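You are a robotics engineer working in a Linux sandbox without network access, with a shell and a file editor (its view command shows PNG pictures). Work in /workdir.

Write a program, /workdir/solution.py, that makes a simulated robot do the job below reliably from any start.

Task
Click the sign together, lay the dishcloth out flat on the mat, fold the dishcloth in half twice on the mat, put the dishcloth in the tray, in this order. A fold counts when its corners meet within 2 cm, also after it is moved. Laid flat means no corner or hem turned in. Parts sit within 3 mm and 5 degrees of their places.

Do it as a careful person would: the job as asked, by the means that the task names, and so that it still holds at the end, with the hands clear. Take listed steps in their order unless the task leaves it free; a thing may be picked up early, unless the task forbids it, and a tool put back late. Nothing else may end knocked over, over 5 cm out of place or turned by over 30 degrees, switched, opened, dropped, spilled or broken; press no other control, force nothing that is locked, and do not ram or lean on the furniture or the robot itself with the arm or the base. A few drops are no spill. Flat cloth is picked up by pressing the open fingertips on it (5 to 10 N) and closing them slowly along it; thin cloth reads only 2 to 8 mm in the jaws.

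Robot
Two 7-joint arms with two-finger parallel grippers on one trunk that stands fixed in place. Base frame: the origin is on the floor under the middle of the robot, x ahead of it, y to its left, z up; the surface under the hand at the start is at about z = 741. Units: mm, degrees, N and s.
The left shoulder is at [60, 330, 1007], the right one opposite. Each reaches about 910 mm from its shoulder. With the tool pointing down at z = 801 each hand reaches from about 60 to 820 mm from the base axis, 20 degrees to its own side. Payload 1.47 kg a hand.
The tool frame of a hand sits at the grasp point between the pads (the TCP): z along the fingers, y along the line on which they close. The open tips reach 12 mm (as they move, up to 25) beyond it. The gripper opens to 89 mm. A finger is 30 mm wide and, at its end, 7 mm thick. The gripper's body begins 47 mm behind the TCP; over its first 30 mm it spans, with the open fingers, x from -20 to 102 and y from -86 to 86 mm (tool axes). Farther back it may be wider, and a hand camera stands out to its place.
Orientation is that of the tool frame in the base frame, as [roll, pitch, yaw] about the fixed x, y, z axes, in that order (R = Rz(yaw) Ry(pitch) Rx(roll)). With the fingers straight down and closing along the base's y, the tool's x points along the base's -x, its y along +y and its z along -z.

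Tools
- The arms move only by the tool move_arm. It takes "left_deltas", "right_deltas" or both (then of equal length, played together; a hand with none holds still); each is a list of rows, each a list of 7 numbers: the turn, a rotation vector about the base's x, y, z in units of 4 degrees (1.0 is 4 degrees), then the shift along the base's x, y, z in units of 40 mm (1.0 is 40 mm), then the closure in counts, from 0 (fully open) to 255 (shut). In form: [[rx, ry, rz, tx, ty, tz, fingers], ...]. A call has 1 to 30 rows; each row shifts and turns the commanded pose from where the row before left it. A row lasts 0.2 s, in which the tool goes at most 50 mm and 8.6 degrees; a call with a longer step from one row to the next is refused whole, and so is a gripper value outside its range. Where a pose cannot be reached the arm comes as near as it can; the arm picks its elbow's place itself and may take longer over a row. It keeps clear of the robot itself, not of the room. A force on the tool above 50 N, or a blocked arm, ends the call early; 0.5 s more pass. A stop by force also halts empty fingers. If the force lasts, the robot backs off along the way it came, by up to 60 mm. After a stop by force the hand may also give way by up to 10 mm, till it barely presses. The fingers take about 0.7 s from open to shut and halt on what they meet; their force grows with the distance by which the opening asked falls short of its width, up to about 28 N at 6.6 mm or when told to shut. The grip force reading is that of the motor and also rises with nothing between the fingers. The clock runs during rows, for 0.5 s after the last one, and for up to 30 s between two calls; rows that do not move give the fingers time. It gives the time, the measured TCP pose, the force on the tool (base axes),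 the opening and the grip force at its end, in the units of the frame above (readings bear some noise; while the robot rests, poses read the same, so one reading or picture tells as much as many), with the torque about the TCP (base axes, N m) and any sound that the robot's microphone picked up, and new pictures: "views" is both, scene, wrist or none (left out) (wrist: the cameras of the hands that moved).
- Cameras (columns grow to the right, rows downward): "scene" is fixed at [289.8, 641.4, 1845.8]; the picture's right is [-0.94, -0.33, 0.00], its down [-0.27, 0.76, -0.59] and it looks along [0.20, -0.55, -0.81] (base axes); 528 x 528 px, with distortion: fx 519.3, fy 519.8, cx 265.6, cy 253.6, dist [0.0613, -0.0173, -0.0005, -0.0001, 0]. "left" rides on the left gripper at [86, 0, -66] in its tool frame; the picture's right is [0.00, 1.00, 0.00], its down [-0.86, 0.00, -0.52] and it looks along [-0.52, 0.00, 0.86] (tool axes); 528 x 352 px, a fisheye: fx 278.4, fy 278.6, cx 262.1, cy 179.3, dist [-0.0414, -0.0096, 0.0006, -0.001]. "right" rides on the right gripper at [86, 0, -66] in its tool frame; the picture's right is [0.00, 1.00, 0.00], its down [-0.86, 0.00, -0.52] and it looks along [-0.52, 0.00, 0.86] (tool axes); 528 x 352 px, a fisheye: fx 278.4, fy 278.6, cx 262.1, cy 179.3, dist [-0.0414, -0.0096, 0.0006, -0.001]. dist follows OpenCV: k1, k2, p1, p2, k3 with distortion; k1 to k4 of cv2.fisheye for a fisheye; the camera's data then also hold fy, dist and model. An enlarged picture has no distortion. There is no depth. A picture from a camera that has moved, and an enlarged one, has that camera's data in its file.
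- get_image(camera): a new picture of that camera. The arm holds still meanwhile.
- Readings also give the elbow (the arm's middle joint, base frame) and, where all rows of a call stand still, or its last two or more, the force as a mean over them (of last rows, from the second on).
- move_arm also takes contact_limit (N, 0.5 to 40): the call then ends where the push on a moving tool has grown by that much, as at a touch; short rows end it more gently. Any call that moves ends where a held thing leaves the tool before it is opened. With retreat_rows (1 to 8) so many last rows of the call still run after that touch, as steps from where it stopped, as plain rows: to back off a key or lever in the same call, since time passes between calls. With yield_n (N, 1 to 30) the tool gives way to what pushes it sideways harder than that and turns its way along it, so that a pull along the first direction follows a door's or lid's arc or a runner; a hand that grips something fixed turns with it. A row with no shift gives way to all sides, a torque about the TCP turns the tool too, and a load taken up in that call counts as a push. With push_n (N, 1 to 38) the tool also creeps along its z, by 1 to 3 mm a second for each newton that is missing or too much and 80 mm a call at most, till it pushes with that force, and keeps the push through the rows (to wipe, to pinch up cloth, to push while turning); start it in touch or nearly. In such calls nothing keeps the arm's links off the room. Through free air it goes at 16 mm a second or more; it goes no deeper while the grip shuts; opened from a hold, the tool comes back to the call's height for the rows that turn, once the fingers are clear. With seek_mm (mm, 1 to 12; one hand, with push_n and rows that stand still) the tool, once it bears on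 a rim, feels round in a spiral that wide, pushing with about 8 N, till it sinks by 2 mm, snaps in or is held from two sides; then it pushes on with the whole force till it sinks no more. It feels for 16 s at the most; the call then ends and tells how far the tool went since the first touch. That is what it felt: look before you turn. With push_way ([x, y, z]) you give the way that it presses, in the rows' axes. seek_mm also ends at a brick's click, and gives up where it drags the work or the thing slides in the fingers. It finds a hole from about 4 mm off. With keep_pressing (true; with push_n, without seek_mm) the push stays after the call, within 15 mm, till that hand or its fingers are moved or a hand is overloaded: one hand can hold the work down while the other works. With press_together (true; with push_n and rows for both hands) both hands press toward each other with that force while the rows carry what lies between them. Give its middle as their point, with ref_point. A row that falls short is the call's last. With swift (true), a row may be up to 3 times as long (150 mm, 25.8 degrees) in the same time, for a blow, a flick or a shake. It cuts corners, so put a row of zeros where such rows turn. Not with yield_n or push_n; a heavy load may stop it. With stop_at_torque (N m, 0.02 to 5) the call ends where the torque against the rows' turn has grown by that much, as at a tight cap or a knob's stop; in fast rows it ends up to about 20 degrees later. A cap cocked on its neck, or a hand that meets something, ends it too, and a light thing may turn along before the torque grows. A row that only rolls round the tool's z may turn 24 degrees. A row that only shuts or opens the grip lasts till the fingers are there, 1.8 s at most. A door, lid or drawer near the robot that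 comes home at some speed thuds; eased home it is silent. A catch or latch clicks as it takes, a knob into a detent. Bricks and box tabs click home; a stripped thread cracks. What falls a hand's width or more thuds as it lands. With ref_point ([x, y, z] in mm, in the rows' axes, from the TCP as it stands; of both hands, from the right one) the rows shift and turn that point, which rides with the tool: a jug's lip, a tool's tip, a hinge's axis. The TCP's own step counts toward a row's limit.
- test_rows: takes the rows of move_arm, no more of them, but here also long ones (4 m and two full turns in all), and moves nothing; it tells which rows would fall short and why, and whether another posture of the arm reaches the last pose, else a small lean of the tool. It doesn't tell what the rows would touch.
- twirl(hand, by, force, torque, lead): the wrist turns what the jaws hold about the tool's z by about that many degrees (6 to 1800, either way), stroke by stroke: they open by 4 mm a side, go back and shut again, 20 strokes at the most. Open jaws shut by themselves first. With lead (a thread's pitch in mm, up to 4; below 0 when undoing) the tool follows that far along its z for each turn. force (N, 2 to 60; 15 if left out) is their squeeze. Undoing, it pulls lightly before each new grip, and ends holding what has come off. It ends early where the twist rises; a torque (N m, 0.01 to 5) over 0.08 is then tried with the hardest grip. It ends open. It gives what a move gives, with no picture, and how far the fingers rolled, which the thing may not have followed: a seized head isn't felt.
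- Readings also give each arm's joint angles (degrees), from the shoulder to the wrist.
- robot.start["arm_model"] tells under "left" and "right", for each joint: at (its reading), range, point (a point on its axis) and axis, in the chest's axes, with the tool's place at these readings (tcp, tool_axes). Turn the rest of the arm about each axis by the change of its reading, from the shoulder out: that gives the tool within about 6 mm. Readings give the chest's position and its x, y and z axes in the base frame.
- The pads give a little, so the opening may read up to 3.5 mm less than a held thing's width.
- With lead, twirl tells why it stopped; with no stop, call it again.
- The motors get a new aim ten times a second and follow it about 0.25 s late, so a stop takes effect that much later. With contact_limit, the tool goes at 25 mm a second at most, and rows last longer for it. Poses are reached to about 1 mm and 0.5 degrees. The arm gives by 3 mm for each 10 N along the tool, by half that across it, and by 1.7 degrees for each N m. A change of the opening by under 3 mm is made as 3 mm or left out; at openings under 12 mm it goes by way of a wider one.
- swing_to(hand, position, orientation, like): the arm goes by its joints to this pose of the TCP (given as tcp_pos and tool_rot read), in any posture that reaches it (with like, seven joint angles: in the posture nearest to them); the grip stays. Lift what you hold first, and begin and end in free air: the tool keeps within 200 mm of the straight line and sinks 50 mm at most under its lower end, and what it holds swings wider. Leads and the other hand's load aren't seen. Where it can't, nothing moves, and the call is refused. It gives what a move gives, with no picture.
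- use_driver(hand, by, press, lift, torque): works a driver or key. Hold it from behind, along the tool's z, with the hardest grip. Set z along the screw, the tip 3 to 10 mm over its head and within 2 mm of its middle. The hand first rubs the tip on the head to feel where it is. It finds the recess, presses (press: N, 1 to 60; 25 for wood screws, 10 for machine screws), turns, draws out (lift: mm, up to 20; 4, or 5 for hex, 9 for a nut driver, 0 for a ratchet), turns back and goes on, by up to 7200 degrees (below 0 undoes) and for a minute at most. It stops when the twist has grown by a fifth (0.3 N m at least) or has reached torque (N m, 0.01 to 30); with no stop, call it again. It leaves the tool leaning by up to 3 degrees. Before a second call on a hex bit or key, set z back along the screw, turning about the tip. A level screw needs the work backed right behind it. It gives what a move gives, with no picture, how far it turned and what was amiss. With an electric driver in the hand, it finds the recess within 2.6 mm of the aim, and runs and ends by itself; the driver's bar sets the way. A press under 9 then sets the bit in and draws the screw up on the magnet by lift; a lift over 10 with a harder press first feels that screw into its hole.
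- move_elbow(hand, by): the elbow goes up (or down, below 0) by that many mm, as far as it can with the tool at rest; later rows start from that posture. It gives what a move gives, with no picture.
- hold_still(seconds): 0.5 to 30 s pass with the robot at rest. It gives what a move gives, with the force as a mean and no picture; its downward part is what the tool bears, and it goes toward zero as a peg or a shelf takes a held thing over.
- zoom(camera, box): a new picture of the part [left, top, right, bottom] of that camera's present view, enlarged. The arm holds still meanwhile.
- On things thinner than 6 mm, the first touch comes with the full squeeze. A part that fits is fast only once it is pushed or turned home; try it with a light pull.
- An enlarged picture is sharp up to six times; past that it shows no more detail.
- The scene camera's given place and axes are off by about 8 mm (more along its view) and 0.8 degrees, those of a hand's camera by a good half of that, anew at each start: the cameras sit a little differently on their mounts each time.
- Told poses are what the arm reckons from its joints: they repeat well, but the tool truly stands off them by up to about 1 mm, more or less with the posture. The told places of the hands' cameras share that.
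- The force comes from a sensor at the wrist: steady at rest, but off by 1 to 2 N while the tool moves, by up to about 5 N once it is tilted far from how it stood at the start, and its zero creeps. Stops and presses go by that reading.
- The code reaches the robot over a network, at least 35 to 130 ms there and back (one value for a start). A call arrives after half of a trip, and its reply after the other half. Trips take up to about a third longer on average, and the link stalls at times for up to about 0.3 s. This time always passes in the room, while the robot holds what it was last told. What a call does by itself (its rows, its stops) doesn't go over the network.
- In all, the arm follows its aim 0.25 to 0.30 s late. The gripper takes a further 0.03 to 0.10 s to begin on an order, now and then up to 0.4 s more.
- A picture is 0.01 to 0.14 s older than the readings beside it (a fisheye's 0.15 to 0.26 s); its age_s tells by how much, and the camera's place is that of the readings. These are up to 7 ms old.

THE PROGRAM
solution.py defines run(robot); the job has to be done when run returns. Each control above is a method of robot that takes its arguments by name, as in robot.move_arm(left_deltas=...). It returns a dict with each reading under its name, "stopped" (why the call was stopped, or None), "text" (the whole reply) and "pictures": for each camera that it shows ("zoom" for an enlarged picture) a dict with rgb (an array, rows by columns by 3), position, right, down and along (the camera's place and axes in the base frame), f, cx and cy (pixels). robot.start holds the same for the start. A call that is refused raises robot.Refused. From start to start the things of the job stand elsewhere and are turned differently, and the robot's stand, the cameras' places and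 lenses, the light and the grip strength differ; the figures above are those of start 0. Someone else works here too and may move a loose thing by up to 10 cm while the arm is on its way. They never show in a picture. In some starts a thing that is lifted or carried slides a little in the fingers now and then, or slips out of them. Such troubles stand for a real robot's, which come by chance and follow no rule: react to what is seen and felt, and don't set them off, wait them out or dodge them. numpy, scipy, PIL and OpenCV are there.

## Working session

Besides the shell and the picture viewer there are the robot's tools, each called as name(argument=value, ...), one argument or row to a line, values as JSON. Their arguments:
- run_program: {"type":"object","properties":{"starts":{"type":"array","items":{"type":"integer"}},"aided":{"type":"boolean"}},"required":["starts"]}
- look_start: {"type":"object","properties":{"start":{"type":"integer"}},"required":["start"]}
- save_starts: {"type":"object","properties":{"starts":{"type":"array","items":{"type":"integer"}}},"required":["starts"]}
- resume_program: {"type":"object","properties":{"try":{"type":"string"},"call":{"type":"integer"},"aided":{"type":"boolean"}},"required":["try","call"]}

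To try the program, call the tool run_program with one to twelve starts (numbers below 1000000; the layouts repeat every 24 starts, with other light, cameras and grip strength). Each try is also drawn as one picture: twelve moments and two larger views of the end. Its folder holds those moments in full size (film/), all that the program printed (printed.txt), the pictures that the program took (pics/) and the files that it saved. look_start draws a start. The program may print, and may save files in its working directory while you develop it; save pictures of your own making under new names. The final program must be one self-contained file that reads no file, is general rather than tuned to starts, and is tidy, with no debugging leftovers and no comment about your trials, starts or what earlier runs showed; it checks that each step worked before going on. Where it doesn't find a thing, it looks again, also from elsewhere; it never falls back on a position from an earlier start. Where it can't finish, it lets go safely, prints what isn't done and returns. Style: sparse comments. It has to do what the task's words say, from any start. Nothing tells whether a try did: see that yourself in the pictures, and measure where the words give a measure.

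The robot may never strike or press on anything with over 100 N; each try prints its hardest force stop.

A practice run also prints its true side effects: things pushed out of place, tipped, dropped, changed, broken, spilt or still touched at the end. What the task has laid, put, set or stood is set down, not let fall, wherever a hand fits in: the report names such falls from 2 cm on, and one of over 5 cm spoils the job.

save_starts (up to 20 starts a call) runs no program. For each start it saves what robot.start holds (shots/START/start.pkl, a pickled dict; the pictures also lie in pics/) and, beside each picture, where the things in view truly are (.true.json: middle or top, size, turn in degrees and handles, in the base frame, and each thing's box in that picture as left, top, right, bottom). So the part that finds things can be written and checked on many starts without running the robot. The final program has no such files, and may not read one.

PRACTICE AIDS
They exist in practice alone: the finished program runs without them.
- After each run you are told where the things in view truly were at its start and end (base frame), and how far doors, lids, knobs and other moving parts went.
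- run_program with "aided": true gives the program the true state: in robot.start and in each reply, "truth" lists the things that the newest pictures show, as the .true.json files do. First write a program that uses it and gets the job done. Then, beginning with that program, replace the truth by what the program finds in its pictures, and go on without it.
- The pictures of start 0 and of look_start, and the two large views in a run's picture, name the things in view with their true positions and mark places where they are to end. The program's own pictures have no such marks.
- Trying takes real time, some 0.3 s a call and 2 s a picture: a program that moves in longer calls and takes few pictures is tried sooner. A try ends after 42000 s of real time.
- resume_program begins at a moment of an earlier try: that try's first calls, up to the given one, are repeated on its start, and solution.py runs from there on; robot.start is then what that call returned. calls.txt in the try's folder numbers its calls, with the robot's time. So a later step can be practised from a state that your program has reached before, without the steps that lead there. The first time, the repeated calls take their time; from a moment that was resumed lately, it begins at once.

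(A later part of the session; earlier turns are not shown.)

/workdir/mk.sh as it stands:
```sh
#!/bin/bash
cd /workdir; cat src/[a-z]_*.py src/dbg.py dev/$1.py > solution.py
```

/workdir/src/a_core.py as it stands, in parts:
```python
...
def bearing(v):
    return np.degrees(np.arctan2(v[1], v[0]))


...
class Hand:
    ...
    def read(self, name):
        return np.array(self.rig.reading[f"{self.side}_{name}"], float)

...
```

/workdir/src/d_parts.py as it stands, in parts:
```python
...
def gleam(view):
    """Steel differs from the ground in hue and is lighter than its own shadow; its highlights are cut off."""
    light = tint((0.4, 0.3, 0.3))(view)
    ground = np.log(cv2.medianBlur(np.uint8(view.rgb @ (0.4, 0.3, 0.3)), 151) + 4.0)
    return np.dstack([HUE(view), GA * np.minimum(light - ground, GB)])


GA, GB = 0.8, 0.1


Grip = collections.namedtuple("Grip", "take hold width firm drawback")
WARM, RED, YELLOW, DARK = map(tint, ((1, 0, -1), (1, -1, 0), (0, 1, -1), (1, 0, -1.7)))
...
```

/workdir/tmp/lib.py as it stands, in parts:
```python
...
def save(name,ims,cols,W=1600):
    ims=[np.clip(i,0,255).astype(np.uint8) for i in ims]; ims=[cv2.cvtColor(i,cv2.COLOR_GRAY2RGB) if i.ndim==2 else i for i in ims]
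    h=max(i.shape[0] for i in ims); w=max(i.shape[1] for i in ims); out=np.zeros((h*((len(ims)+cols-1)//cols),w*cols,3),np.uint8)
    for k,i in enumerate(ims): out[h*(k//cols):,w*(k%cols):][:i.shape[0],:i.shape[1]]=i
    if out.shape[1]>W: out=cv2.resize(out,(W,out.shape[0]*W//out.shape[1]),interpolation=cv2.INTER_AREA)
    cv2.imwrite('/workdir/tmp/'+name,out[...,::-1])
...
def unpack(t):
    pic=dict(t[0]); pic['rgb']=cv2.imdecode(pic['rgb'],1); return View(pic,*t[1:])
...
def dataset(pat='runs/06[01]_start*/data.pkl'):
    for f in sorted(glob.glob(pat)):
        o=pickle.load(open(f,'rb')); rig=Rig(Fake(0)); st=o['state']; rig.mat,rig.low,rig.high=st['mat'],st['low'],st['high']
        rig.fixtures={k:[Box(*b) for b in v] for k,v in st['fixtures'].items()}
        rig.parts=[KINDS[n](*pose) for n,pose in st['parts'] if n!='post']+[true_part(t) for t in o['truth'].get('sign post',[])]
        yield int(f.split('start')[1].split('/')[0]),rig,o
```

```bash
cd /workdir && python3 - <<'E'
import re
s=open('src/d_parts.py').read()
s=s.replace("GA * np.minimum(light - ground, GB)","0.95 * np.minimum(light - ground, 0.12)").replace("GA, GB = 0.8, 0.1\n\n\n","")
open('src/d_parts.py','w').write(s)
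E
sed -n 1,22p src/d_parts.py; ./mk.sh e42; cat dev/base.py; cat dev/e4.py dev/e21.py dev/e27.py dev/e28.py
```

```text
# ---------------------------------------------------------------- the parts of the sign

def tint(weights):
    """A likeness made of weighted sums of the logarithms of red, green and blue."""
    return lambda view: np.log(cv2.GaussianBlur(view.rgb, (0, 0), 0.7) + 4) @ np.float32(weights)


def gleam(view):
    """Steel differs from the ground in hue and is lighter than its own shadow; its highlights are cut off."""
    light = tint((0.4, 0.3, 0.3))(view)
    ground = np.log(cv2.medianBlur(np.uint8(view.rgb @ (0.4, 0.3, 0.3)), 151) + 4.0)
    return np.dstack([HUE(view), 0.95 * np.minimum(light - ground, 0.12)])


Grip = collections.namedtuple("Grip", "take hold width firm drawback")
WARM, RED, YELLOW, DARK = map(tint, ((1, 0, -1), (1, -1, 0), (0, 1, -1), (1, 0, -1.7)))
HUE = tint(np.kron(((1.5, 0.75), (0, -1.5), (-1.5, 0.75)), (1, -1)))
ANY = tint(np.kron(((0.3, 1, 0.5), (0.3, 0, -1), (0.3, -1, 0.5)), (1, -1)))


import numpy as np, cv2, pickle, time
from scipy.spatial.transform import Rotation as Rot
np.set_printoptions(precision=2, suppress=True, linewidth=200)
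def unit(v):
    v=np.asarray(v,float); return v/np.linalg.norm(v)
def rotv(axis,deg): return Rot.from_rotvec(unit(axis)*np.radians(deg)).as_matrix()
def rpy(a): return Rot.from_euler('xyz',a,degrees=True).as_matrix()
def torpy(R): return Rot.from_matrix(R).as_euler('xyz',degrees=True).tolist()
DOWN=np.diag([-1.,1,-1])
def down(yaw=0,pitch=0,roll=0):
    # pitch>0: fingers point away from the camera side (outwards for yaw 0)
    return rotv([0,0,1],yaw)@rotv([0,1,0],-pitch)@rotv([1,0,0],roll)@DOWN
class Bot:
    def __init__(s,robot):
        s.r=robot; s.last=robot.start; s.grip={}; s.log=[]; s.cmd={h:s.pose(h) for h in ('left','right')}
        s.kin={h:Kin(pickle.load(open('/workdir/shots/0/start.pkl','rb')),h) for h in ('left','right')}
        for h in ('left','right'):
            w=s.last[h+'_gripper_width']; s.grip[h]=0 if w>87 else (255 if s.last[h+'_finger_force']>5 else (89-w)/89*255)
    def pose(s,h): return np.array(s.last[h+'_tcp_pos']),rpy(s.last[h+'_tool_rot'])
    def note(s,r):
        if 'time' in r and 'left_tcp_pos' in r: s.last=r
        s.log.append(r); return r
    def rows(s,h,p,R,grip,n):
        p0,R0=s.cmd[h]; p=p0 if p is None else np.asarray(p,float); R=R0 if R is None else R
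        rv=Rot.from_matrix(R@R0.T).as_rotvec(degrees=True); d=p-p0
        s.cmd[h]=(p,R)
        g0=s.grip[h]; g=g0 if grip is None else grip
        return [[*(rv/n/4),*(d/n/40),float(g)] for i in range(n)]
    def need(s,h,p,R,step,turn):
        p0,R0=s.cmd[h]; p=p0 if p is None else np.asarray(p,float); R=R0 if R is None else R
        return int(max(1,np.ceil(np.linalg.norm(p-p0)/step),np.ceil(np.degrees(Rot.from_matrix(R@R0.T).magnitude())/turn)))
    def move(s,h,p=None,R=None,grip=None,step=30,turn=7,n=None,views='none',tail=0,**kw):
        n=n or s.need(h,p,R,step,turn)
        rows=s.rows(h,p,R,grip,n)
        if grip is not None: s.grip[h]=grip
        rows+=[[0]*6+[float(s.grip[h])]]*tail
        for i in range(0,len(rows),30):
            r=s.note(s.r.move_arm(**{h+'_deltas':rows[i:i+30]},views=views if i+30>=len(rows) else 'none',**kw))
            if r['stopped']: break
        if r['stopped'] or 'push_n' in kw or 'yield_n' in kw: s.cmd[h]=s.pose(h)
        return r
    def swing(s,h,p,R,like=None):
        q=s.kin[h].solve(p,R)[0] if like is None else like
        r=s.note(s.r.swing_to(hand=h,position=list(map(float,p)),orientation=torpy(R),like=list(map(float,q)))); s.cmd[h]=(np.array(p,float),R); return r
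    def both(s,L,Rr,step=30,turn=7,n=None,views='none',**kw):
        n=n or max(s.need('left',L[0],L[1],step,turn),s.need('right',Rr[0],Rr[1],step,turn))
        a=s.rows('left',*L,n); b=s.rows('right',*Rr,n)
        if L[2] is not None: s.grip['left']=L[2]
        if Rr[2] is not None: s.grip['right']=Rr[2]
        for i in range(0,n,30):
            r=s.note(s.r.move_arm(left_deltas=a[i:i+30],right_deltas=b[i:i+30],views=views if i+30>=n else 'none',**kw))
            if r['stopped']: break
        if r['stopped'] or 'push_n' in kw:
            for h in s.cmd: s.cmd[h]=s.pose(h)
        return r
    def show(s,h,tag=''):
        r=s.last; print(tag,'t',r['time'],h,r[h+'_tcp_pos'],r[h+'_tool_rot'],'F',r[h+'_ft_force'],'T',r[h+'_wrist_torque'],'w',r[h+'_gripper_width'],r[h+'_finger_force'],'q',r[h+'_joint angles'],'stop',r['stopped'])
    def extra(s):
        print('   |',' / '.join(l for l in s.last['text'].split('\n') if not l.startswith(('left_','right_','chest','time'))))
    def zoom(s,cam,P,size):
        pic=s.cam(cam); u=project(pic,np.array([P],float))[0]; d=np.linalg.norm(np.array(P)-pic['position']); H,W=(528,528) if cam=='scene' else (352,528)
        hw=size/2/d*pic['f']; hw=min(hw,H/2-1)
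        u=np.clip(u,hw,[W-hw,H-hw])
        r=s.r.zoom(camera=cam,box=[int(u[0]-hw),int(u[1]-hw),int(u[0]+hw),int(u[1]+hw)]); s.log.append(r); return r['pictures']['zoom']
    def cam(s,c):
        if not hasattr(s,'p0'):
            s.p0=dict(s.r.start['pictures'])
        if c not in s.p0: s.p0[c]=s.r.get_image(camera=c)['pictures'][c]
        pic=dict(s.p0[c])
        if c!='scene':
            p,R=s.pose(c); pic['position']=p+R@[86,0,-66]; pic['right']=R@[0,1,0]; pic['down']=R@[-.8567,0,-.5158]; pic['along']=R@[-.5158,0,.8567]
        return pic
    def truth(s,name):
        for r in s.log[::-1]+[s.r.start]:
            t=[t for t in r.get('truth') or [] if t['name']==name]
            if t: return t
    def save(s,name='log.pkl'): pickle.dump([s.r.start]+s.log,open(name,'wb'))
def project(pic,P):
    Q=(np.asarray(P,float)-pic['position'])@np.array([pic['right'],pic['down'],pic['along']]).T
    m=pic.get('model'); 
    if m=='fisheye':
        r=np.hypot(Q[...,0],Q[...,1])+1e-9; th=np.arctan2(r,Q[...,2]); k=pic['dist']
        d=th*(1+k[0]*th**2+k[1]*th**4+k[2]*th**6+k[3]*th**8); x=Q[...,0]*d/r; y=Q[...,1]*d/r
    else:
        x=Q[...,0]/Q[...,2]; y=Q[...,1]/Q[...,2]
        if m=='radial':
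            k1,k2,p1,p2,k3=pic['dist']; r2=x*x+y*y; d=1+k1*r2+k2*r2**2+k3*r2**3
            x,y=x*d+2*p1*x*y+p2*(r2+2*x*x),y*d+p1*(r2+2*y*y)+2*p2*x*y
    return np.stack([pic['f']*x+pic['cx'],pic.get('fy',pic['f'])*y+pic['cy']],-1)

class Kin:
    def __init__(s,st,h):
        m=st['arm_model'][h]; s.q0=np.array(m['at']); s.lim=np.array(m['range']); c=np.array(st['chest position'])
        s.pt=np.array(m['point'])+c; s.ax=np.array([unit(a) for a in m['axis']]); s.p0=np.array(m['tcp'])+c
        u,_,v=np.linalg.svd(np.array(m['tool_axes']).T); s.R0=u@v; s.h=h
        s.K=np.array([np.cross(np.eye(3),a) for a in s.ax]); s.K2=s.K@s.K
    def fk(s,q):
        d=np.radians(np.asarray(q)-s.q0); E=np.eye(3)+np.sin(d)[:,None,None]*s.K+(1-np.cos(d))[:,None,None]*s.K2
        R=np.eye(3); t=np.zeros(3); P=np.empty((7,3)); A=np.empty((7,3))
        for i in range(7):
            P[i]=R@s.pt[i]+t; A[i]=R@s.ax[i]; R=R@E[i]; t=P[i]-R@s.pt[i]
        return R@s.p0+t,R@s.R0,P,A
    def ik(s,p,R,q,it=60):
        q=np.array(q,float)
        for _ in range(it):
            pp,RR,P,A=s.fk(q); e=np.r_[p-pp,200*Rot.from_matrix(R@RR.T).as_rotvec()]; n=np.linalg.norm(e)
            if n<.2: break
            J=np.vstack([np.cross(A,pp-P).T,200*A.T]); e=e*min(1,80/n)
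            q=np.clip(q+np.degrees(J.T@np.linalg.solve(J@J.T+25*np.eye(6),e)),s.lim[:,0]+2,s.lim[:,1]-2)
        return q,n
    def solve(s,p,R):
        p=np.asarray(p,float); d=p-s.pt[0]; az=np.degrees(np.arctan2(d[1],d[0]))*s.ax[0,2]; best=None
        for q7 in (0,120,-120):
            q,n=s.ik(p,R,[az,10,0,100,0,70,q7])
            c=n+0.01*(abs(q[2])+abs(q[4]))
            if best is None or c<best[2]: best=(q,n,c)
        return best[:2]
def tip(w): return 12+13*np.sqrt(max(0,1-(w/89)**2))
def gr(w): return float(np.clip(255*(1-w/89),0,255))
def path(b,**tr):
    # tr: hand -> list of (p,R,grip) poses, one per row
    kw={k:v for k,v in tr.items() if k not in('left','right')}; rows={}
    for h in('left','right'):
        if h in tr:
            rows[h]=[]
            for p,R,g in tr[h]:
                rows[h]+=b.rows(h,p,R,g,1)
                if g is not None: b.grip[h]=g
    n=len(next(iter(rows.values()))); views=kw.pop('views','none')
    for i in range(0,n,30):
        r=b.note(b.r.move_arm(**{h+'_deltas':v[i:i+30] for h,v in rows.items()},views=views if i+30>=n else 'none',**kw))
        if r['stopped']: print('STOP',r['stopped']); break
    if r['stopped'] or 'push_n' in kw:
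        for h in rows: b.cmd[h]=(b.pose(h)[0],b.cmd[h][1] if not r['stopped'] else b.pose(h)[1])
    return r
def pinch(b,h,xy,R,w=40,F=7,n=10,z=741):
    g=gr(w); t=R[:,2]; P=np.array([*xy,z])
    b.move(h,P-t*(tip(w)+40),R,grip=g,tail=1)
    b.move(h,P-t*(tip(w)+5),R)
    path(b,**{h:[(None,None,g)]*5+[(None,None,g+(255-g)*(i+1)/n) for i in range(n)]+[(None,None,255)]*2},push_n=F)
    print('pinch',h,b.last[h+'_tcp_pos'],b.last[h+'_ft_force'],'w',b.last[h+'_gripper_width'])
def cl(b,tag=''):
    t=b.truth('dishcloth')[0]; print(tag,'t',b.last['time'],'cloth',[[int(v) for v in c] for c in t['own_corners']],t['lies_open'],t['top_z'],'w',b.last['left_gripper_width'],b.last['right_gripper_width'],{k:v for k,v in t.items() if k not in ('name','centre','corners','own_corners','lies_open','top_z','box')})
    return np.array(t['own_corners'])
def snap(b,tag='',P=None,size=600):
    r=b.r.get_image(camera='scene'); b.log.append(r)
    if P is not None: b.zoom('scene',P,size)
    return cl(b,tag)
def pinch2(b,P,R,w,d,F=6,n=8,z=741):
    g=gr(w); hs=list(P)
    for h in hs:
        if np.linalg.norm(b.cmd[h][0][:2]-P[h])>30 or not np.allclose(b.cmd[h][1],R[h],atol=.05): b.move(h,np.r_[P[h],z]-R[h][:,2]*(tip(w)+50),R[h],grip=g)
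    path(b,**{h:[(np.r_[P[h],z]-R[h][:,2]*(tip(w)+k),R[h],g) for k in (40,15,5)] for h in hs})
    path(b,**{h:[(None,None,g)]*5+[(b.cmd[h][0]+np.r_[d[h],0]*(i+1)/n,None,g+(255-g)*(i+1)/n) for i in range(n)]+[(None,None,255)]*2 for h in hs},push_n=F)
    for h in hs: print('pinch',h,b.last[h+'_tcp_pos'],b.last[h+'_ft_force'],'w',b.last[h+'_gripper_width'])
def foldmid(b,P,R,u,half,end,w=50,z=741,F=6,tag='',rel=4,lead=(70,45),clear=15,n=8):
    # u: lay direction; end: where the crease ends up, along u from the pinch
    pinch2(b,P,R,w,{h:u*0 for h in P},z=z,F=F,n=n)
    for h in P: b.zoom(h,b.pose(h)[0]-[0,0,20],130)
    S={h:b.cmd[h][0] for h in P}
    def go(pts,**kw): path(b,**{h:[(S[h]+np.r_[u*x,z],None,255) for x,z in pts] for h in P},**kw)
    H=half-w/2+clear; H2=H-lead[1]; run=H2*1.1; x0=end-w/2-run-lead[0]
    go([(0,H*t) for t in np.arange(1,13)/12]+[(x0*t,H) for t in np.arange(1,9)/8]+[(x0,H)]*3)
    snap(b,tag+' hang')
    for h in P: b.zoom(h,b.pose(h)[0]-[0,0,70],200)
    go([(x0+lead[0]*t,H-lead[1]*t) for t in np.arange(1,8)/7]+[(x0+lead[0]+run*t,H2-(H2-rel)*t) for t in np.arange(1,15)/14])
    snap(b,tag+' end')
    path(b,**{h:[(b.cmd[h][0]+np.r_[u*x/2,0],None,gr(x)) for x in (10,20,30,40,50,50)]+[(b.cmd[h][0]+np.r_[u*25,z],None,None) for z in (10,25,50,80,110)] for h in P})
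    return snap(b,tag+' done')
def spread(C): return max(np.linalg.norm(a-c) for a in C for c in C)
def foldmid(b,P,R,u,half,end,w=50,z=741,F=6,tag='',rel=4,n=8,pics=True,slope=3.5,speed=16):
    pinch2(b,P,R,w,{h:u*0 for h in P},z=z,F=F,n=n)
    if pics:
        for h in P: b.zoom(h,b.pose(h)[0]-[0,0,20],130)
    S={h:b.cmd[h][0] for h in P}
    def go(pts,**kw): path(b,**{h:[(S[h]+np.r_[u*x,z],None,255) for x,z in pts] for h in P},**kw)
    H=half+10; H1=half; H2=half-40; run=H2*0.9; lead=40*slope; x0=end-w/2-run-lead-20
    go([(0,H*t) for t in np.arange(1,13)/12]+[(x0*(1-np.cos(np.pi*t))/2,H) for t in np.arange(1,13)/12]+[(x0,H)]*3)
    snap(b,tag+' hang')
    K=np.array([(x0,H),(x0+20,H1),(x0+20+lead,H2),(x0+20+lead+run,rel)]); s=np.r_[0,np.cumsum(np.linalg.norm(np.diff(K,axis=0),axis=1))]
    ss=np.linspace(0,s[-1],min(30,int(s[-1]/speed))+1)[1:]
    go(list(zip(np.interp(ss,s,K[:,0]),np.interp(ss,s,K[:,1]))))
    snap(b,tag+' end')
    path(b,**{h:[(b.cmd[h][0]+np.r_[u*x/2,0],None,gr(x)) for x in (10,20,30,40,50,50)]+[(b.cmd[h][0]+np.r_[u*25,z],None,None) for z in (10,25,50,80,110)] for h in P})
    return snap(b,tag+' done')
def nextcfg():
    L=open('/workdir/dev/cfgs.txt').read().strip().split('\n'); open('/workdir/dev/cfgs.txt','w').write('\n'.join(L[1:])+'\n'); print('CFG',L[0]); return eval('dict(%s)'%L[0])
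Z=np.array([0,0,1.])
def line(K,speed):
    K=np.array(K,float); s=np.r_[0,np.cumsum(np.linalg.norm(np.diff(K,axis=0),axis=1))]
    ss=np.linspace(0,s[-1],int(np.ceil(s[-1]/speed))+1)[1:]
    return np.stack([np.interp(ss,s,K[:,i]) for i in range(K.shape[1])],1)
def scoop(b,h,E,U,R0,d,thick,F=11,lev=5,k=1,dt=2.5,n=10,pics=False):
    # E: point on the edge, U: outward direction
    w=d+8; g=gr(w); XX=np.cross(U,Z); t0=np.degrees(thick/(w+7)); RR=lambda t: rotv(XX,-t)@R0
    R=RR(t0); P=E-U*(d-w/2)
    b.swing(h,P+Z*110,R)
    path(b,**{h:[(P-R[:,2]*(tip(w)+k),R,g) for k in (50,30,15,6)]+[(None,None,g)]*3}); T0=np.array(b.last[h+'_wrist_torque'])
    path(b,**{h:[(None,None,g)]*6},push_n=F)
    for i in range(4):
        T=np.array(b.last[h+'_wrist_torque'])-T0; Fo=np.array(b.last[h+'_ft_force'])
        l=((T@XX)*1000-tip(w)*(Fo@U))/Fo[2]; print('lever %.1f t0 %.2f z %.1f'%(l,t0,b.pose(h)[0][2]))
        e=lev-l
        if abs(e)<4 or i==3: break
        t0+=e/20*0.7; R=RR(t0)
        path(b,**{h:[(None,R,g)]+[(None,None,g)]*4},push_n=F)
    S=b.cmd[h][0]
    tr=[(S-U*w/2*t*k,RR(t0+dt*t),gr(w*(1-t))) for t in np.arange(1,n+1)/n]
    path(b,**{h:tr+[(None,None,255)]*6},push_n=F); b.show(h)
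    if pics: b.zoom(h,P,130)
    b.move(h,b.cmd[h][0]+Z*30-U*3,R0,step=8)
def tr(b,name):
    T=b.truth(name); print('  T',name,[(t['centre'],t['yaw'],t['tilt'],t['foot_top_z']) for t in T]); return T
def dirv(a): return np.array([np.cos(np.radians(a)),np.sin(np.radians(a)),0])
def lookpose(P,yaw,elev,dist):
    # camera at dist from P, looking down by elev along heading yaw, camera above the fingers
    R=down(180+yaw,-(90-elev+31)); along=R@[-.5158,0,.8567]
    return np.array(P)-along*dist-R@[86,0,-66],R
def rz(a): return np.array([[np.cos(np.radians(a)),-np.sin(np.radians(a))],[np.sin(np.radians(a)),np.cos(np.radians(a))]])
def slide(b,pts,R,pivot,ang,shift,w=45,F=6,step=14):
    g=gr(w); hs=list(pts)
    for h in hs: b.move(h,[*pts[h],830],R[h],grip=g)
    path(b,**{h:[([*pts[h],741+tip(w)+z],None,g) for z in (40,15,4)] for h in hs})
    path(b,**{h:[(None,None,g)]*5 for h in hs},push_n=F)
    for h in hs: b.show(h)
    n=int(max(np.linalg.norm(shift)+abs(np.radians(ang))*np.linalg.norm(pts[h]-pivot) for h in hs)/step)+1
    for k in range(0,n,30):
        tr={h:[([*(pivot+shift*t+rz(ang*t)@(pts[h]-pivot)),b.cmd[h][0][2]],rotv([0,0,1],ang*t)@R[h],g) for t in np.arange(k+1,min(n,k+30)+1)/n] for h in hs}
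        path(b,**tr,push_n=F)
        for h in hs: b.show(h)
    path(b,**{h:[(b.cmd[h][0]+[0,0,z],None,g) for z in (10,30,60,90,120)] for h in hs})
def run(robot):
    b=Bot(robot)
    M=np.array(b.truth('mat')[0]['top'])
    b.swing('right',[350,-100,900],down(180)); b.swing('left',[450,450,1000],down(180))
    C=snap(b,'start')
    e=unit((C[2]-C[1])[:2]); nrm=np.array([-e[1],e[0]]); a0=np.degrees(np.arctan2(e[1],e[0]))
    s=min(360,(C[2,0]+nrm[0]*30-(M[0]-215+45))/e[0])
    pts={'right':C[2,:2]-e*s+nrm*30,'left':C[2,:2]-e*50+nrm*30}
    R={'right':down(90+a0),'left':down(-90+a0)}
    for h in R: b.swing(h,[*pts[h],900],R[h])
    slide(b,pts,R,C[2,:2],90-a0,M[:2]+[141,200]-C[2,:2])
    b.both(([300,550,1000],None,0),([300,-500,1000],None,0))
    C=snap(b,'slid',M,700); print(C-M)
def run(robot):
    b=Bot(robot)
    C=snap(b,'start'); M=np.array(b.truth('mat')[0]['top'])
    NR,FR,FL,NL=C[:,:2]
    ex=unit(FR-NR+FL-NL); ey=unit(NL-NR+FL-FR)
    P={'right':(NR+FR)/2+ey*22,'left':(NL+FL)/2-ey*22}; yaw=np.degrees(np.arctan2(ex[1],ex[0]))
    R={'right':down(90+yaw),'left':down(-90+yaw)}
    for h in R: b.swing(h,[*P[h],850],R[h])
    C=foldmid(b,P,R,-ex,141,116,tag='f1',pics=False); print(C[0]-C[1],C[3]-C[2])
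    b.zoom('left',b.pose('left')[0]-[0,0,130],300); b.zoom('right',b.pose('right')[0]-[0,0,130],300)
    b.both(([400,400,950],None,0),([400,-400,950],None,0))
    snap(b,'done',M,550)
def run(robot):
    b=Bot(robot); c=nextcfg(); h='right'
    C=snap(b,'start'); T=np.array([510,-458,744.]); ta=-3
    U=np.array([0,1.,0]); R0=down(180)
    E=np.array([C[:,0].mean()-68,c['y'],743])
    scoop(b,h,E,U,R0,c['d'],c['th'],pics=True,F=c['F'],dt=c['dt'])
    S=b.cmd[h][0]; D=np.array([np.cos(np.radians(ta)),np.sin(np.radians(ta)),0])
    path(b,**{h:[(S+Z*z-U*y,None,255) for y,z in line([(0,0),(40,190)],16)]}); b.show(h); snap(b,'hang'); b.zoom(h,b.pose(h)[0]-[0,0,100],250)
    R=down(90+ta); Lh=c['Lh']
    P=T-D*235+Z*(25+Lh+75)
    b.move(h,P,R,step=22,turn=4,tail=4); b.show(h); C=snap(b,'hang')
    b.swing('left',[400,-120,900],down(-90,40)); b.zoom('left',P-Z*120,350)
    K=[(-235,Lh+75),(-235,Lh+35),(-150,Lh+30),(-90,Lh-25),(c['end'],c['rel'])]
    tr=[(T+D*x+Z*(25+z),R,255) for x,z in line(K,14)]
    path(b,**{h:tr[:18]}); b.zoom('left',T-D*120+Z*100,350)
    path(b,**{h:tr[18:]}); b.show(h); snap(b,'end'); b.zoom(h,b.pose(h)[0]-[0,0,20],250)
    path(b,**{h:[(b.cmd[h][0]+D*x/2*.5,None,gr(x)) for x in (14,22,30,40,50,50)]})
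    path(b,**{h:[(b.cmd[h][0]+Z*z,None,None) for z in (8,16,30,50,80,110,140)]})
    b.move(h,T+[0,40,220],down(90,-15),grip=0); b.zoom(h,T,350)
    C=snap(b,'done'); print(C-C.mean(0),spread(C))
def run(robot):
    b=Bot(robot); c=nextcfg(); h='left'
    C=snap(b,'start')
    A=(C[0]+C[1])[:2]/2; B=(C[2]+C[3])[:2]/2; ey=unit(B-A); ex=np.array([ey[1],-ey[0]])
    yaw=np.degrees(np.arctan2(ex[1],ex[0])); U=np.r_[ey,0]; XX=np.r_[ex,0]; R0=down(yaw+180)
    scoop(b,h,np.r_[B,742]-XX*c['a'],U,R0,c['d'],2.0)
    b.move(h,b.cmd[h][0]+U*130+Z*10,step=14)
    C=snap(b,'s'); T0=b.cmd[h][0]+R0[:,2]*25; A=np.r_[(C[0]+C[1])[:2]/2,741]; T1=A-XX*c['a1']+U*c['d1']+Z*c['rel']; tr=[]
    for t in np.arange(1,29)/28:
        a=np.pi*t; R=rotv(XX,c['t1']*t)@R0; p=T0+(T1-T0)*(1-np.cos(a))/2+Z*c['H']*np.sin(a); tr.append((p-R[:,2]*25,R,255))
    path(b,**{h:tr}); b.show(h); snap(b,'end'); b.zoom(h,b.pose(h)[0],200)
    path(b,**{h:[(b.cmd[h][0]-U*x/2+Z*x/2*np.sin(np.radians(c['t1'])),None,gr(x)) for x in (12,20,30,40,50,60,70,70)]})
    path(b,**{h:[(b.cmd[h][0]-U*y+Z*z,None,None) for y,z in ((8,1),(16,3),(24,8),(30,16),(35,30))]})
    b.move(h,A-XX*75+U*10+Z*70,down(180,10),grip=0); b.zoom(h,A-XX*10,100)
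    C=snap(b,'done'); print(C-C.mean(0),spread(C))
    b.move(h,[400,300,950],down(180))
```

run_program(
  starts=[48,49,54,57],
  aided=true,
)

```text
start 48: the program ran to its end; ended at 666 s after 478 calls; force stops 0; side effects: none; picture: runs/063_start48/film.png
truly, at the start (base frame, mm): card frame middle [678.0, -317.0, 769.0], turned -164.0 degrees; offer card middle [693.0, 149.0, 778.0], turned -87.0 degrees; header clip middle [689.0, 272.0, 755.0], turned 82.0 degrees; sign post middle [685.0, -209.0, 749.0], turned 176.0 degrees; sign post middle [670.0, -111.0, 749.0], turned 98.0 degrees; dishcloth middle [458.0, 253.0, 739.0], its own corners [[316.0, 462.0, 741.0], [273.0, 199.0, 674.0], [592.0, 52.0, 742.0], [691.0, 315.0, 741.0]], 100% lying open; mat top [490.0, -100.0, 741.0], turned -90.0 degrees; show tray top [545.0, -543.0, 744.0], turned -80.0 degrees; tray middle [545.0, -543.0, 771.0], turned -80.0 degrees; card block middle [691.0, 149.0, 750.0], turned -87.0 degrees; sign foot middle [715.0, 0.0, 752.0], turned -90.0 degrees
truly, at the end (base frame, mm): card frame middle [715.0, 0.0, 842.0], turned -90.0 degrees; offer card middle [715.0, 1.0, 860.0], turned -90.0 degrees; header clip middle [716.0, 0.0, 895.0], turned 90.0 degrees; sign post middle [715.0, -33.0, 790.0], turned -8.0 degrees; sign post middle [715.0, 31.0, 790.0], turned -149.0 degrees; dishcloth middle [463.0, 253.0, 740.0], its own corners [[322.0, 463.0, 741.0], [272.0, 201.0, 679.0], [596.0, 51.0, 742.0], [696.0, 313.0, 741.0]], 100% lying open; mat top [490.0, -100.0, 741.0], turned -90.0 degrees; show tray top [545.0, -543.0, 744.0], turned -80.0 degrees; tray middle [545.0, -543.0, 771.0], turned -80.0 degrees
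Trying again: the right hand did not arrive: stopped in row 3 (right hand): the held thing left the tool; the commanded pose is now the measured one.
Trying again: the post slipped out of the fingers.

start 49: the program ran to its end; ended at 584 s after 397 calls; force stops 0; side effects: none; picture: runs/063_start49/film.png
truly, at the start (base frame, mm): card frame middle [697.0, -111.0, 769.0], turned 155.0 degrees; offer card middle [720.0, 269.0, 778.0], turned -76.0 degrees; header clip middle [720.0, 394.0, 755.0], turned -136.0 degrees; sign post middle [685.0, 221.0, 750.0], turned -93.0 degrees; sign post middle [765.0, 161.0, 749.0], turned -97.0 degrees; dishcloth middle [477.0, 346.0, 741.0], its own corners [[274.0, 496.0, 736.0], [271.0, 214.0, 738.0], [672.0, 205.0, 741.0], [676.0, 479.0, 741.0]], 100% lying open; mat top [490.0, 0.0, 741.0], turned -90.0 degrees; show tray top [533.0, -393.0, 744.0], turned -91.0 degrees; card block middle [718.0, 269.0, 750.0], turned -76.0 degrees
truly, at the end (base frame, mm): card frame middle [714.0, 100.0, 842.0], turned 89.0 degrees; offer card middle [714.0, 101.0, 860.0], turned -91.0 degrees; header clip middle [714.0, 101.0, 895.0], turned 88.0 degrees; sign post middle [715.0, 131.0, 790.0], turned -140.0 degrees; sign post middle [715.0, 67.0, 790.0], turned -162.0 degrees; dishcloth middle [477.0, 346.0, 741.0], its own corners [[274.0, 496.0, 736.0], [271.0, 214.0, 738.0], [672.0, 204.0, 741.0], [676.0, 479.0, 741.0]], 100% lying open; mat top [490.0, 0.0, 741.0], turned -90.0 degrees; show tray top [533.0, -393.0, 744.0], turned -91.0 degrees; tray middle [533.0, -393.0, 771.0], turned -91.0 degrees

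start 54: the program ran to its end; ended at 630 s after 456 calls; force stops 0; side effects: none; picture: runs/063_start54/film.png
truly, at the start (base frame, mm): card frame middle [730.0, -184.0, 768.0], turned 11.0 degrees; offer card middle [705.0, 273.0, 778.0], turned -88.0 degrees; header clip middle [632.0, 271.0, 755.0], turned 58.0 degrees; sign post middle [732.0, 163.0, 749.0], turned -108.0 degrees; sign post middle [698.0, 32.0, 749.0], turned -12.0 degrees; dishcloth middle [421.0, 375.0, 740.0], its own corners [[241.0, 553.0, 741.0], [213.0, 275.0, 709.0], [593.0, 205.0, 742.0], [638.0, 483.0, 741.0]], 100% lying open; mat top [440.0, 50.0, 741.0], turned -90.0 degrees; show tray top [475.0, -394.0, 744.0], turned -90.0 degrees; sign foot middle [665.0, 150.0, 752.0], turned -90.0 degrees; tray middle [475.0, -394.0, 771.0], turned -90.0 degrees
truly, at the end (base frame, mm): card frame middle [665.0, 149.0, 842.0], turned 90.0 degrees; offer card middle [666.0, 148.0, 860.0], turned -90.0 degrees; header clip middle [666.0, 149.0, 895.0], turned -90.0 degrees; sign post middle [665.0, 182.0, 790.0], turned 158.0 degrees; sign post middle [665.0, 118.0, 790.0], turned 57.0 degrees; dishcloth middle [421.0, 375.0, 740.0], its own corners [[241.0, 553.0, 741.0], [213.0, 275.0, 709.0], [593.0, 205.0, 742.0], [638.0, 483.0, 741.0]], 100% lying open; mat top [440.0, 50.0, 741.0], turned -90.0 degrees; show tray top [475.0, -394.0, 744.0], turned -90.0 degrees; tray middle [475.0, -394.0, 771.0], turned -90.0 degrees
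Trying again: the left arm was stopped: stopped (left hand): the held thing left the tool; the commanded pose is now the measured one.
Trying again: the post slipped out of the fingers.
Trying again: the post has been moved.
Trying again: the right arm was stopped: stopped (right hand): the held thing left the tool; the commanded pose is now the measured one.
Trying again: the post slipped out of the fingers.

start 57: the program ran to its end; ended at 568 s after 384 calls; force stops 0; side effects: none; picture: runs/063_start57/film.png
truly, at the start (base frame, mm): card frame middle [617.0, -348.0, 769.0], turned 26.0 degrees; offer card middle [626.0, 85.0, 778.0], turned -78.0 degrees; header clip middle [719.0, 137.0, 755.0], turned -104.0 degrees; sign post middle [661.0, -264.0, 749.0], turned -124.0 degrees; sign post middle [740.0, -372.0, 749.0], turned -28.0 degrees; dishcloth middle [470.0, 277.0, 741.0], its own corners [[259.0, 416.0, 741.0], [270.0, 134.0, 741.0], [672.0, 145.0, 741.0], [661.0, 426.0, 741.0]], 100% lying open; mat top [440.0, -150.0, 741.0], turned -90.0 degrees; show tray top [560.0, -562.0, 744.0], turned -90.0 degrees; card block middle [625.0, 85.0, 750.0], turned -78.0 degrees; sign foot middle [665.0, -50.0, 752.0], turned -90.0 degrees; tray middle [560.0, -562.0, 771.0], turned -90.0 degrees; leaflet middle [859.0, -50.0, 873.0], turned -90.0 degrees
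truly, at the end (base frame, mm): card frame middle [665.0, -51.0, 842.0], turned 90.0 degrees; offer card middle [664.0, -50.0, 860.0], turned -90.0 degrees; header clip middle [664.0, -50.0, 895.0], turned 90.0 degrees; sign post middle [665.0, -18.0, 790.0], turned -140.0 degrees; sign post middle [665.0, -82.0, 790.0], turned -139.0 degrees; dishcloth middle [470.0, 277.0, 741.0], its own corners [[259.0, 416.0, 741.0], [270.0, 134.0, 741.0], [672.0, 145.0, 741.0], [661.0, 426.0, 741.0]], 100% lying open; mat top [440.0, -150.0, 741.0], turned -90.0 degrees; show tray top [560.0, -562.0, 744.0], turned -90.0 degrees; tray middle [560.0, -562.0, 771.0], turned -90.0 degrees
Trying again: the frame is not seen in the fingers.
```

```bash
cd /workdir && for s in 48 54 57; do echo == $s; grep -n -i "left the tool" runs/063_start$s/calls.txt | cut -c1-260; grep -E "PLAN|check|rec .*False" runs/063_start$s/log.txt | tr '\n' ';' | cut -c1-900; echo; done; sed -n 100,104p runs/063_start48/calls.txt | cut -c1-250
```

```text
== 48
#105 PLAN post right True;#115 PLAN post right True;#158 check post 0.92 -0.8;#183 PLAN post right True;#225 check post 0.88 -0.3;#225 PLAN frame right False;#247  rec m55 frame False [0.62 0.62 0.62] [ 488. -138.  769.];#251 PLAN frame left True;#367 check frame 0.82 0.5;#367 PLAN card left True;#406 check card 0.78 -0.9;#406 PLAN clip left True;#476 check clip 0.89 0.0;

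== 54
#106 PLAN post left False;#120 PLAN post left True;#159 check post 0.93 -0.8;#163 PLAN post left True;#200 PLAN post right True;#212 PLAN post right True;#253 PLAN post left True;#293 check post 0.92 -0.6;#293 PLAN frame right True;#364 check frame 0.78 -2.2;#364 PLAN card left True;#405 check card 0.84 -1.9;#405 PLAN clip left True;#454 check clip 0.81 -0.3;

== 57
#106 PLAN post right True;#143 check post 0.96 -0.1;#143 PLAN post right False;#167 PLAN post right True;#203 check post 0.94 0.1;#203 PLAN frame right True;#269 check frame 0.76 -0.8;#269 PLAN card right True;#309 check card 1.0 -1.1;#309 PLAN clip left True;#382 check clip 0.99 -1.8;

100 152.8 s get_image
101 153.1 s zoom
102 154.6 s swing_to
103 156.0 s hold_still
104 156.1 s get_image
```

```bash
cd /workdir && sed -n 105,125p runs/063_start48/calls.txt | cut -c1-200; echo; sed -n 160,215p runs/063_start54/calls.txt | cut -c1-200 | tr '\n' ';'; echo; grep -E "^#(16|17|18|19|20|21)[0-9] " runs/063_start54/log.txt | cut -c1-160
```

```text
105 156.3 s zoom
106 158.9 s move_arm
107 162.8 s swing_to
108 164.1 s hold_still
109 164.2 s zoom
110 165.2 s move_arm
111 167.2 s move_arm
112 168.6 s move_arm
113 170.2 s move_arm
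114 171.4 s move_arm
115 172.6 s move_arm
116 174.8 s move_arm
117 176.6 s swing_to
118 179.9 s swing_to
119 180.9 s swing_to
120 182.2 s hold_still
121 182.3 s zoom
122 183.3 s move_arm
123 185.3 s move_arm
124 186.7 s move_arm
125 188.3 s move_arm

160 232.4 s swing_to;161 233.8 s hold_still;162 233.8 s get_image;163 234.1 s zoom;164 236.8 s move_arm;165 238.5 s swing_to;166 239.8 s hold_still;167 239.8 s zoom;168 240.8 s move_arm;169 243.2 s move_arm;170 244.8 s move_arm;171 246.3 s move_arm;172 247.5 s move_arm;173 248.8 s swing_to;174 250.0 s move_arm;175 251.1 s move_arm;176 253.4 s swing_to;177 254.7 s hold_still;178 254.8 s get_image;179 256.5 s swing_to;180 257.8 s hold_still;181 257.9 s get_image;182 260.5 s swing_to;183 261.8 s hold_still;184 261.9 s get_image;185 264.4 s swing_to;186 265.9 s swing_to;187 267.4 s swing_to;188 268.7 s hold_still;189 268.8 s get_image;190 271.3 s swing_to;191 272.6 s hold_still;192 272.7 s get_image;193 274.9 s swing_to;194 276.2 s hold_still;195 276.2 s get_image;196 279.6 s swing_to;197 282.6 s swing_to;198 284.0 s hold_still;199 284.0 s get_image;200 284.2 s zoom;201 288.0 s swing_to;202 289.1 s move_arm;203 291.6 s swing_to;204 293.2 s swing_to;205 294.5 s hold_still;206 294.6 s zoom;207 296.3 s swing_to;208 298.7 s swing_to;209 301.0 s swing_to;210 302.3 s hold_still;211 302.4 s get_image;212 302.6 s zoom;213 307.1 s swing_to;214 309.6 s swing_to;215 311.9 s swing_to;
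#163  rec m44 post True [0.5  0.72 0.66 0.68 0.53 0.81 0.61 0.62] [437.  12. 748.]
#163 PLAN post left True
#167   meas m44 post sup 0.93 [434.2  12.7 747.8] d [-3.2  1.  -0.4] [ 0.  -0.  -0.3]
#200  rec m53 post True [0.34 0.44 0.86 0.85 0.73 0.57 0.57 0.36] [504.  43. 748.]
#200 PLAN post right True
#206   meas m53 post sup 0.52 [503.4  42.8 748.1] d [-0.2  0.1 -0.2] [-0.   0.   0.1]
#212  rec m62 post True [0.35 0.44 0.84 0.84 0.67 0.65 0.58 0.39] [504.  43. 748.]
#212 PLAN post right True
#217   meas m62 post sup 0.55 [503.4  42.8 748. ] d [-0.1  0.  -0.3] [-0.  0.  0.]
```

```bash
cd /workdir && cat tmp/lib.py | head -60; ls runs | tr '\n' ' ' | cut -c1-1500; echo; ls runs/037_start12/pics runs/029_start12/pics | head -60 | tr '\n' ' '; cat dev/e29.py
```

```text
import glob,pickle
exec(''.join(open(f).read() for f in sorted(glob.glob('/workdir/src/[a-z]_*.py')))+open('/workdir/src/dbg.py').read())
class Fake:
    def __init__(s,n): s.start=pickle.load(open(f'/workdir/shots/{n}/start.pkl','rb'))
def survey(n):
    d=glob.glob(f'/workdir/runs/04[45]_start{n+24}/out.pkl')[0]; o=pickle.load(open(d,'rb'))
    T={}
    for t in o.pop('truth'): T.setdefault(t['name'],[]).append(t)
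    return {k:View(*v) for k,v in o.items()},T
def save(name,ims,cols,W=1600):
    ims=[np.clip(i,0,255).astype(np.uint8) for i in ims]; ims=[cv2.cvtColor(i,cv2.COLOR_GRAY2RGB) if i.ndim==2 else i for i in ims]
    h=max(i.shape[0] for i in ims); w=max(i.shape[1] for i in ims); out=np.zeros((h*((len(ims)+cols-1)//cols),w*cols,3),np.uint8)
    for k,i in enumerate(ims): out[h*(k//cols):,w*(k%cols):][:i.shape[0],:i.shape[1]]=i
    if out.shape[1]>W: out=cv2.resize(out,(W,out.shape[0]*W//out.shape[1]),interpolation=cv2.INTER_AREA)
    cv2.imwrite('/workdir/tmp/'+name,out[...,::-1])
def closeups(n):
    o=pickle.load(open(f'/workdir/runs/046_start{n}/out.pkl','rb')); return {k:View(*v) for k,v in o.items()}
def overlay(v,pieces,hidden=None,g=.6,sp=1.5):
    im=(255*(v.rgb/255)**g).astype(np.uint8).copy()
    pts,nr=outline(v,pieces,hidden or [],sp)
    for u in v.project(pts): cv2.circle(im,tuple((u*8).round().astype(int).tolist()),9,(255,255,0),-1,shift=3)
    return im
def dark(v): return -np.log(cv2.GaussianBlur(v.rgb[...,2],(0,0),.8)+12)
import json
def picview(f,mount,width=89):
    j=json.load(open(f[:-3]+'json')); pic={k:(np.array(v) if not isinstance(v,str) else v) for k,v in j.items()}; pic['rgb']=cv2.imread(f)[...,::-1]
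    A=np.array([j[k] for k in ('right','down','along')]); R=A.T@np.array([[0,1,0],[-cos(31.1),0,-sin(31.1)],[-sin(31.1),0,cos(31.1)]])
    return View(pic,pic['position']-R@[86,0,-66],R,width,np.array(mount))
def unpack(t):
    pic=dict(t[0]); pic['rgb']=cv2.imdecode(pic['rgb'],1); return View(pic,*t[1:])
KINDS={'foot':Foot,'post':Post,'frame':Frame,'card':Card,'clip':Clip}
def dataset(pat='runs/06[01]_start*/data.pkl'):
    for f in sorted(glob.glob(pat)):
        o=pickle.load(open(f,'rb')); rig=Rig(Fake(0)); st=o['state']; rig.mat,rig.low,rig.high=st['mat'],st['low'],st['high']
        rig.fixtures={k:[Box(*b) for b in v] for k,v in st['fixtures'].items()}
        rig.parts=[KINDS[n](*pose) for n,pose in st['parts'] if n!='post']+[true_part(t) for t in o['truth'].get('sign post',[])]
        yield int(f.split('start')[1].split('/')[0]),rig,o
003_start3 004_start3 005_start3 006_start0 006_start12 007_start12 007_start19 007_start20 007_start7 008_start12 009_start12 010_start12 011_start12 012_start12 013_start12 014_start12 015_start12 016_start12 017_start12 018_start12 019_start12 020_start12 021_start12 022_start12 023_start12 024_start12 025_start12 026_start12 027_start12 028_start12 029_start12 030_start12 031_start12 032_start12 033_start12 034_start12 035_start12 036_start12 037_start12 038_start12 039_start7 040_start7 041_start7 042_start7 043_start7 044_start24 044_start25 044_start26 044_start27 044_start28 044_start29 044_start30 044_start31 044_start32 044_start33 044_start34 044_start35 045_start36 045_start37 045_start38 045_start39 045_start40 045_start41 045_start42 045_start43 045_start44 045_start45 045_start46 045_start47 046_start48 046_start51 046_start53 046_start55 046_start58 046_start61 046_start65 046_start68 047_start103 047_start127 047_start151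 047_start79 048_start79 049_start79 050_start79 051_start79 052_start79 053_start79 054_start103 055_start103 056_start103 057_start103 058_start103 059_start25 059_start26 059_start37 059_start38 060_start25 060_start26 060_start28 060_start30 060_start32 060_start33 060_start35 060_start48 060_start51 060_start53 060_start55 060_start58 061_start30 061_start36 061_start38 061_start39 061_start40 061_start42 061_start43 061_start45 061_start46 061_start61 061_start65 061_start68 062_start48 062_start49 062_start52 062_start54 062_start56 06

runs/029_start12/pics: 022_zoom.json 022_zoom.png 023_scene.json 023_scene.png 032_scene.json 032_scene.png 034_scene.json 034_scene.png 036_scene.json 036_scene.png 037_left.json 037_left.png 038_zoom.json 038_zoom.png 039_right.json 039_right.png 040_zoom.json 040_zoom.png 042_scene.json 042_scene.png 043_scene.json 043_scene.png 044_zoom.json 044_zoom.png  runs/037_start12/pics: 045_scene.json 045_scene.png 054_scene.json 054_scene.png 057_scene.json 057_scene.png 058_left.json 058_left.png 059_zoom.json 059_zoom.png 064_zoom.json 064_zoom.png 065_scene.json 065_scene.png def run(robot):
    b=Bot(robot); c=nextcfg(); h='right'
    C=snap(b,'start'); T=np.array([509,-455,744.]); ta=-4
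    U=np.array([0,-1.,0]); R0=down(180)
    E=np.array([C[:,0].mean()-c['a'],C[:,1].min(),743])
    scoop(b,h,E,U,R0,c['d'],c['th'],pics=True,F=c['F'],dt=c['dt'])
    S=b.cmd[h][0]; D=np.array([np.cos(np.radians(ta)),np.sin(np.radians(ta)),0])
    path(b,**{h:[(S+Z*z-U*y,None,255) for y,z in line([(0,0),(40,190)],16)]}); b.show(h); snap(b,'hang'); b.zoom(h,b.pose(h)[0]-[0,0,100],250)
    R=down(-90+ta); Lh=c['Lh']
    P=T-D*235+Z*(25+Lh+75)
    b.move(h,P,R,step=22,turn=4,tail=4); b.show(h); C=snap(b,'hang')
    K=[(-235,Lh+75),(-235,Lh+35),(-150,Lh+30),(-90,Lh-25),(c['end'],c['rel'])]
    tr=[(T+D*x+Z*(25+z),R,255) for x,z in line(K,14)]
    path(b,**{h:tr}); b.show(h); snap(b,'end'); b.zoom(h,b.pose(h)[0]-[0,0,20],250)
    path(b,**{h:[(b.cmd[h][0]+D*x/2*.8,None,gr(x)) for x in (18,24,30,40,50,56,56)]})
    path(b,**{h:[(b.cmd[h][0]+Z*z,None,None) for z in (8,16,30,50,80,110,140)]})
    b.move(h,T+[0,-40,220],down(-90,-15),grip=0); b.zoom(h,T,350)
    C=snap(b,'done'); print(C-C.mean(0),spread(C))
```

```bash
cd /workdir && rm -f tmp/a.png && python3 - <<'E'
exec(open('tmp/lib.py').read())
ims=[]
rows=[]
for n,rig,o in dataset():
    T=o['truth']; c=T['dishcloth'][0]; M=np.array(rig.mat[0]); C=np.array(c['own_corners'])-[M[0],M[1],0]
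    b=rig.fixtures.get('block'); t=rig.fixtures['tray'][0]
    print(n%24,'mat',M[:2].round(),round(rig.mat[1],1),'C',C.round().astype(int).tolist(),'blk',(b[0].centre-M)[:2].round() if b else None,'tray',(t.centre-M)[:2].round(),round(bearing(t.R[:,0])),'cart',(rig.fixtures['carton'][0].centre-M)[:2].round() if 'carton' in rig.fixtures else None)
    if len(ims)<6:
        v=[unpack(t) for t in o['views']][0]; ims.append(255*(v.rgb/255)**.8)
print(o.keys())
save('a.png',ims,3)
E
```

```text
1 mat [490.   2.] 0.0 C [[-216, 494, 736], [-219, 212, 738], [182, 202, 741], [186, 477, 741]] blk [226. 265.] tray [  42. -392.] -2 cart [ 439. -512.]Traceback (most recent call last):
  File "<stdin>", line 9, in <module>
KeyError: 'views'
```

View /workdir/tmp/a.png

```text
The path /workdir/tmp/a.png does not exist. Please provide a valid path.
```

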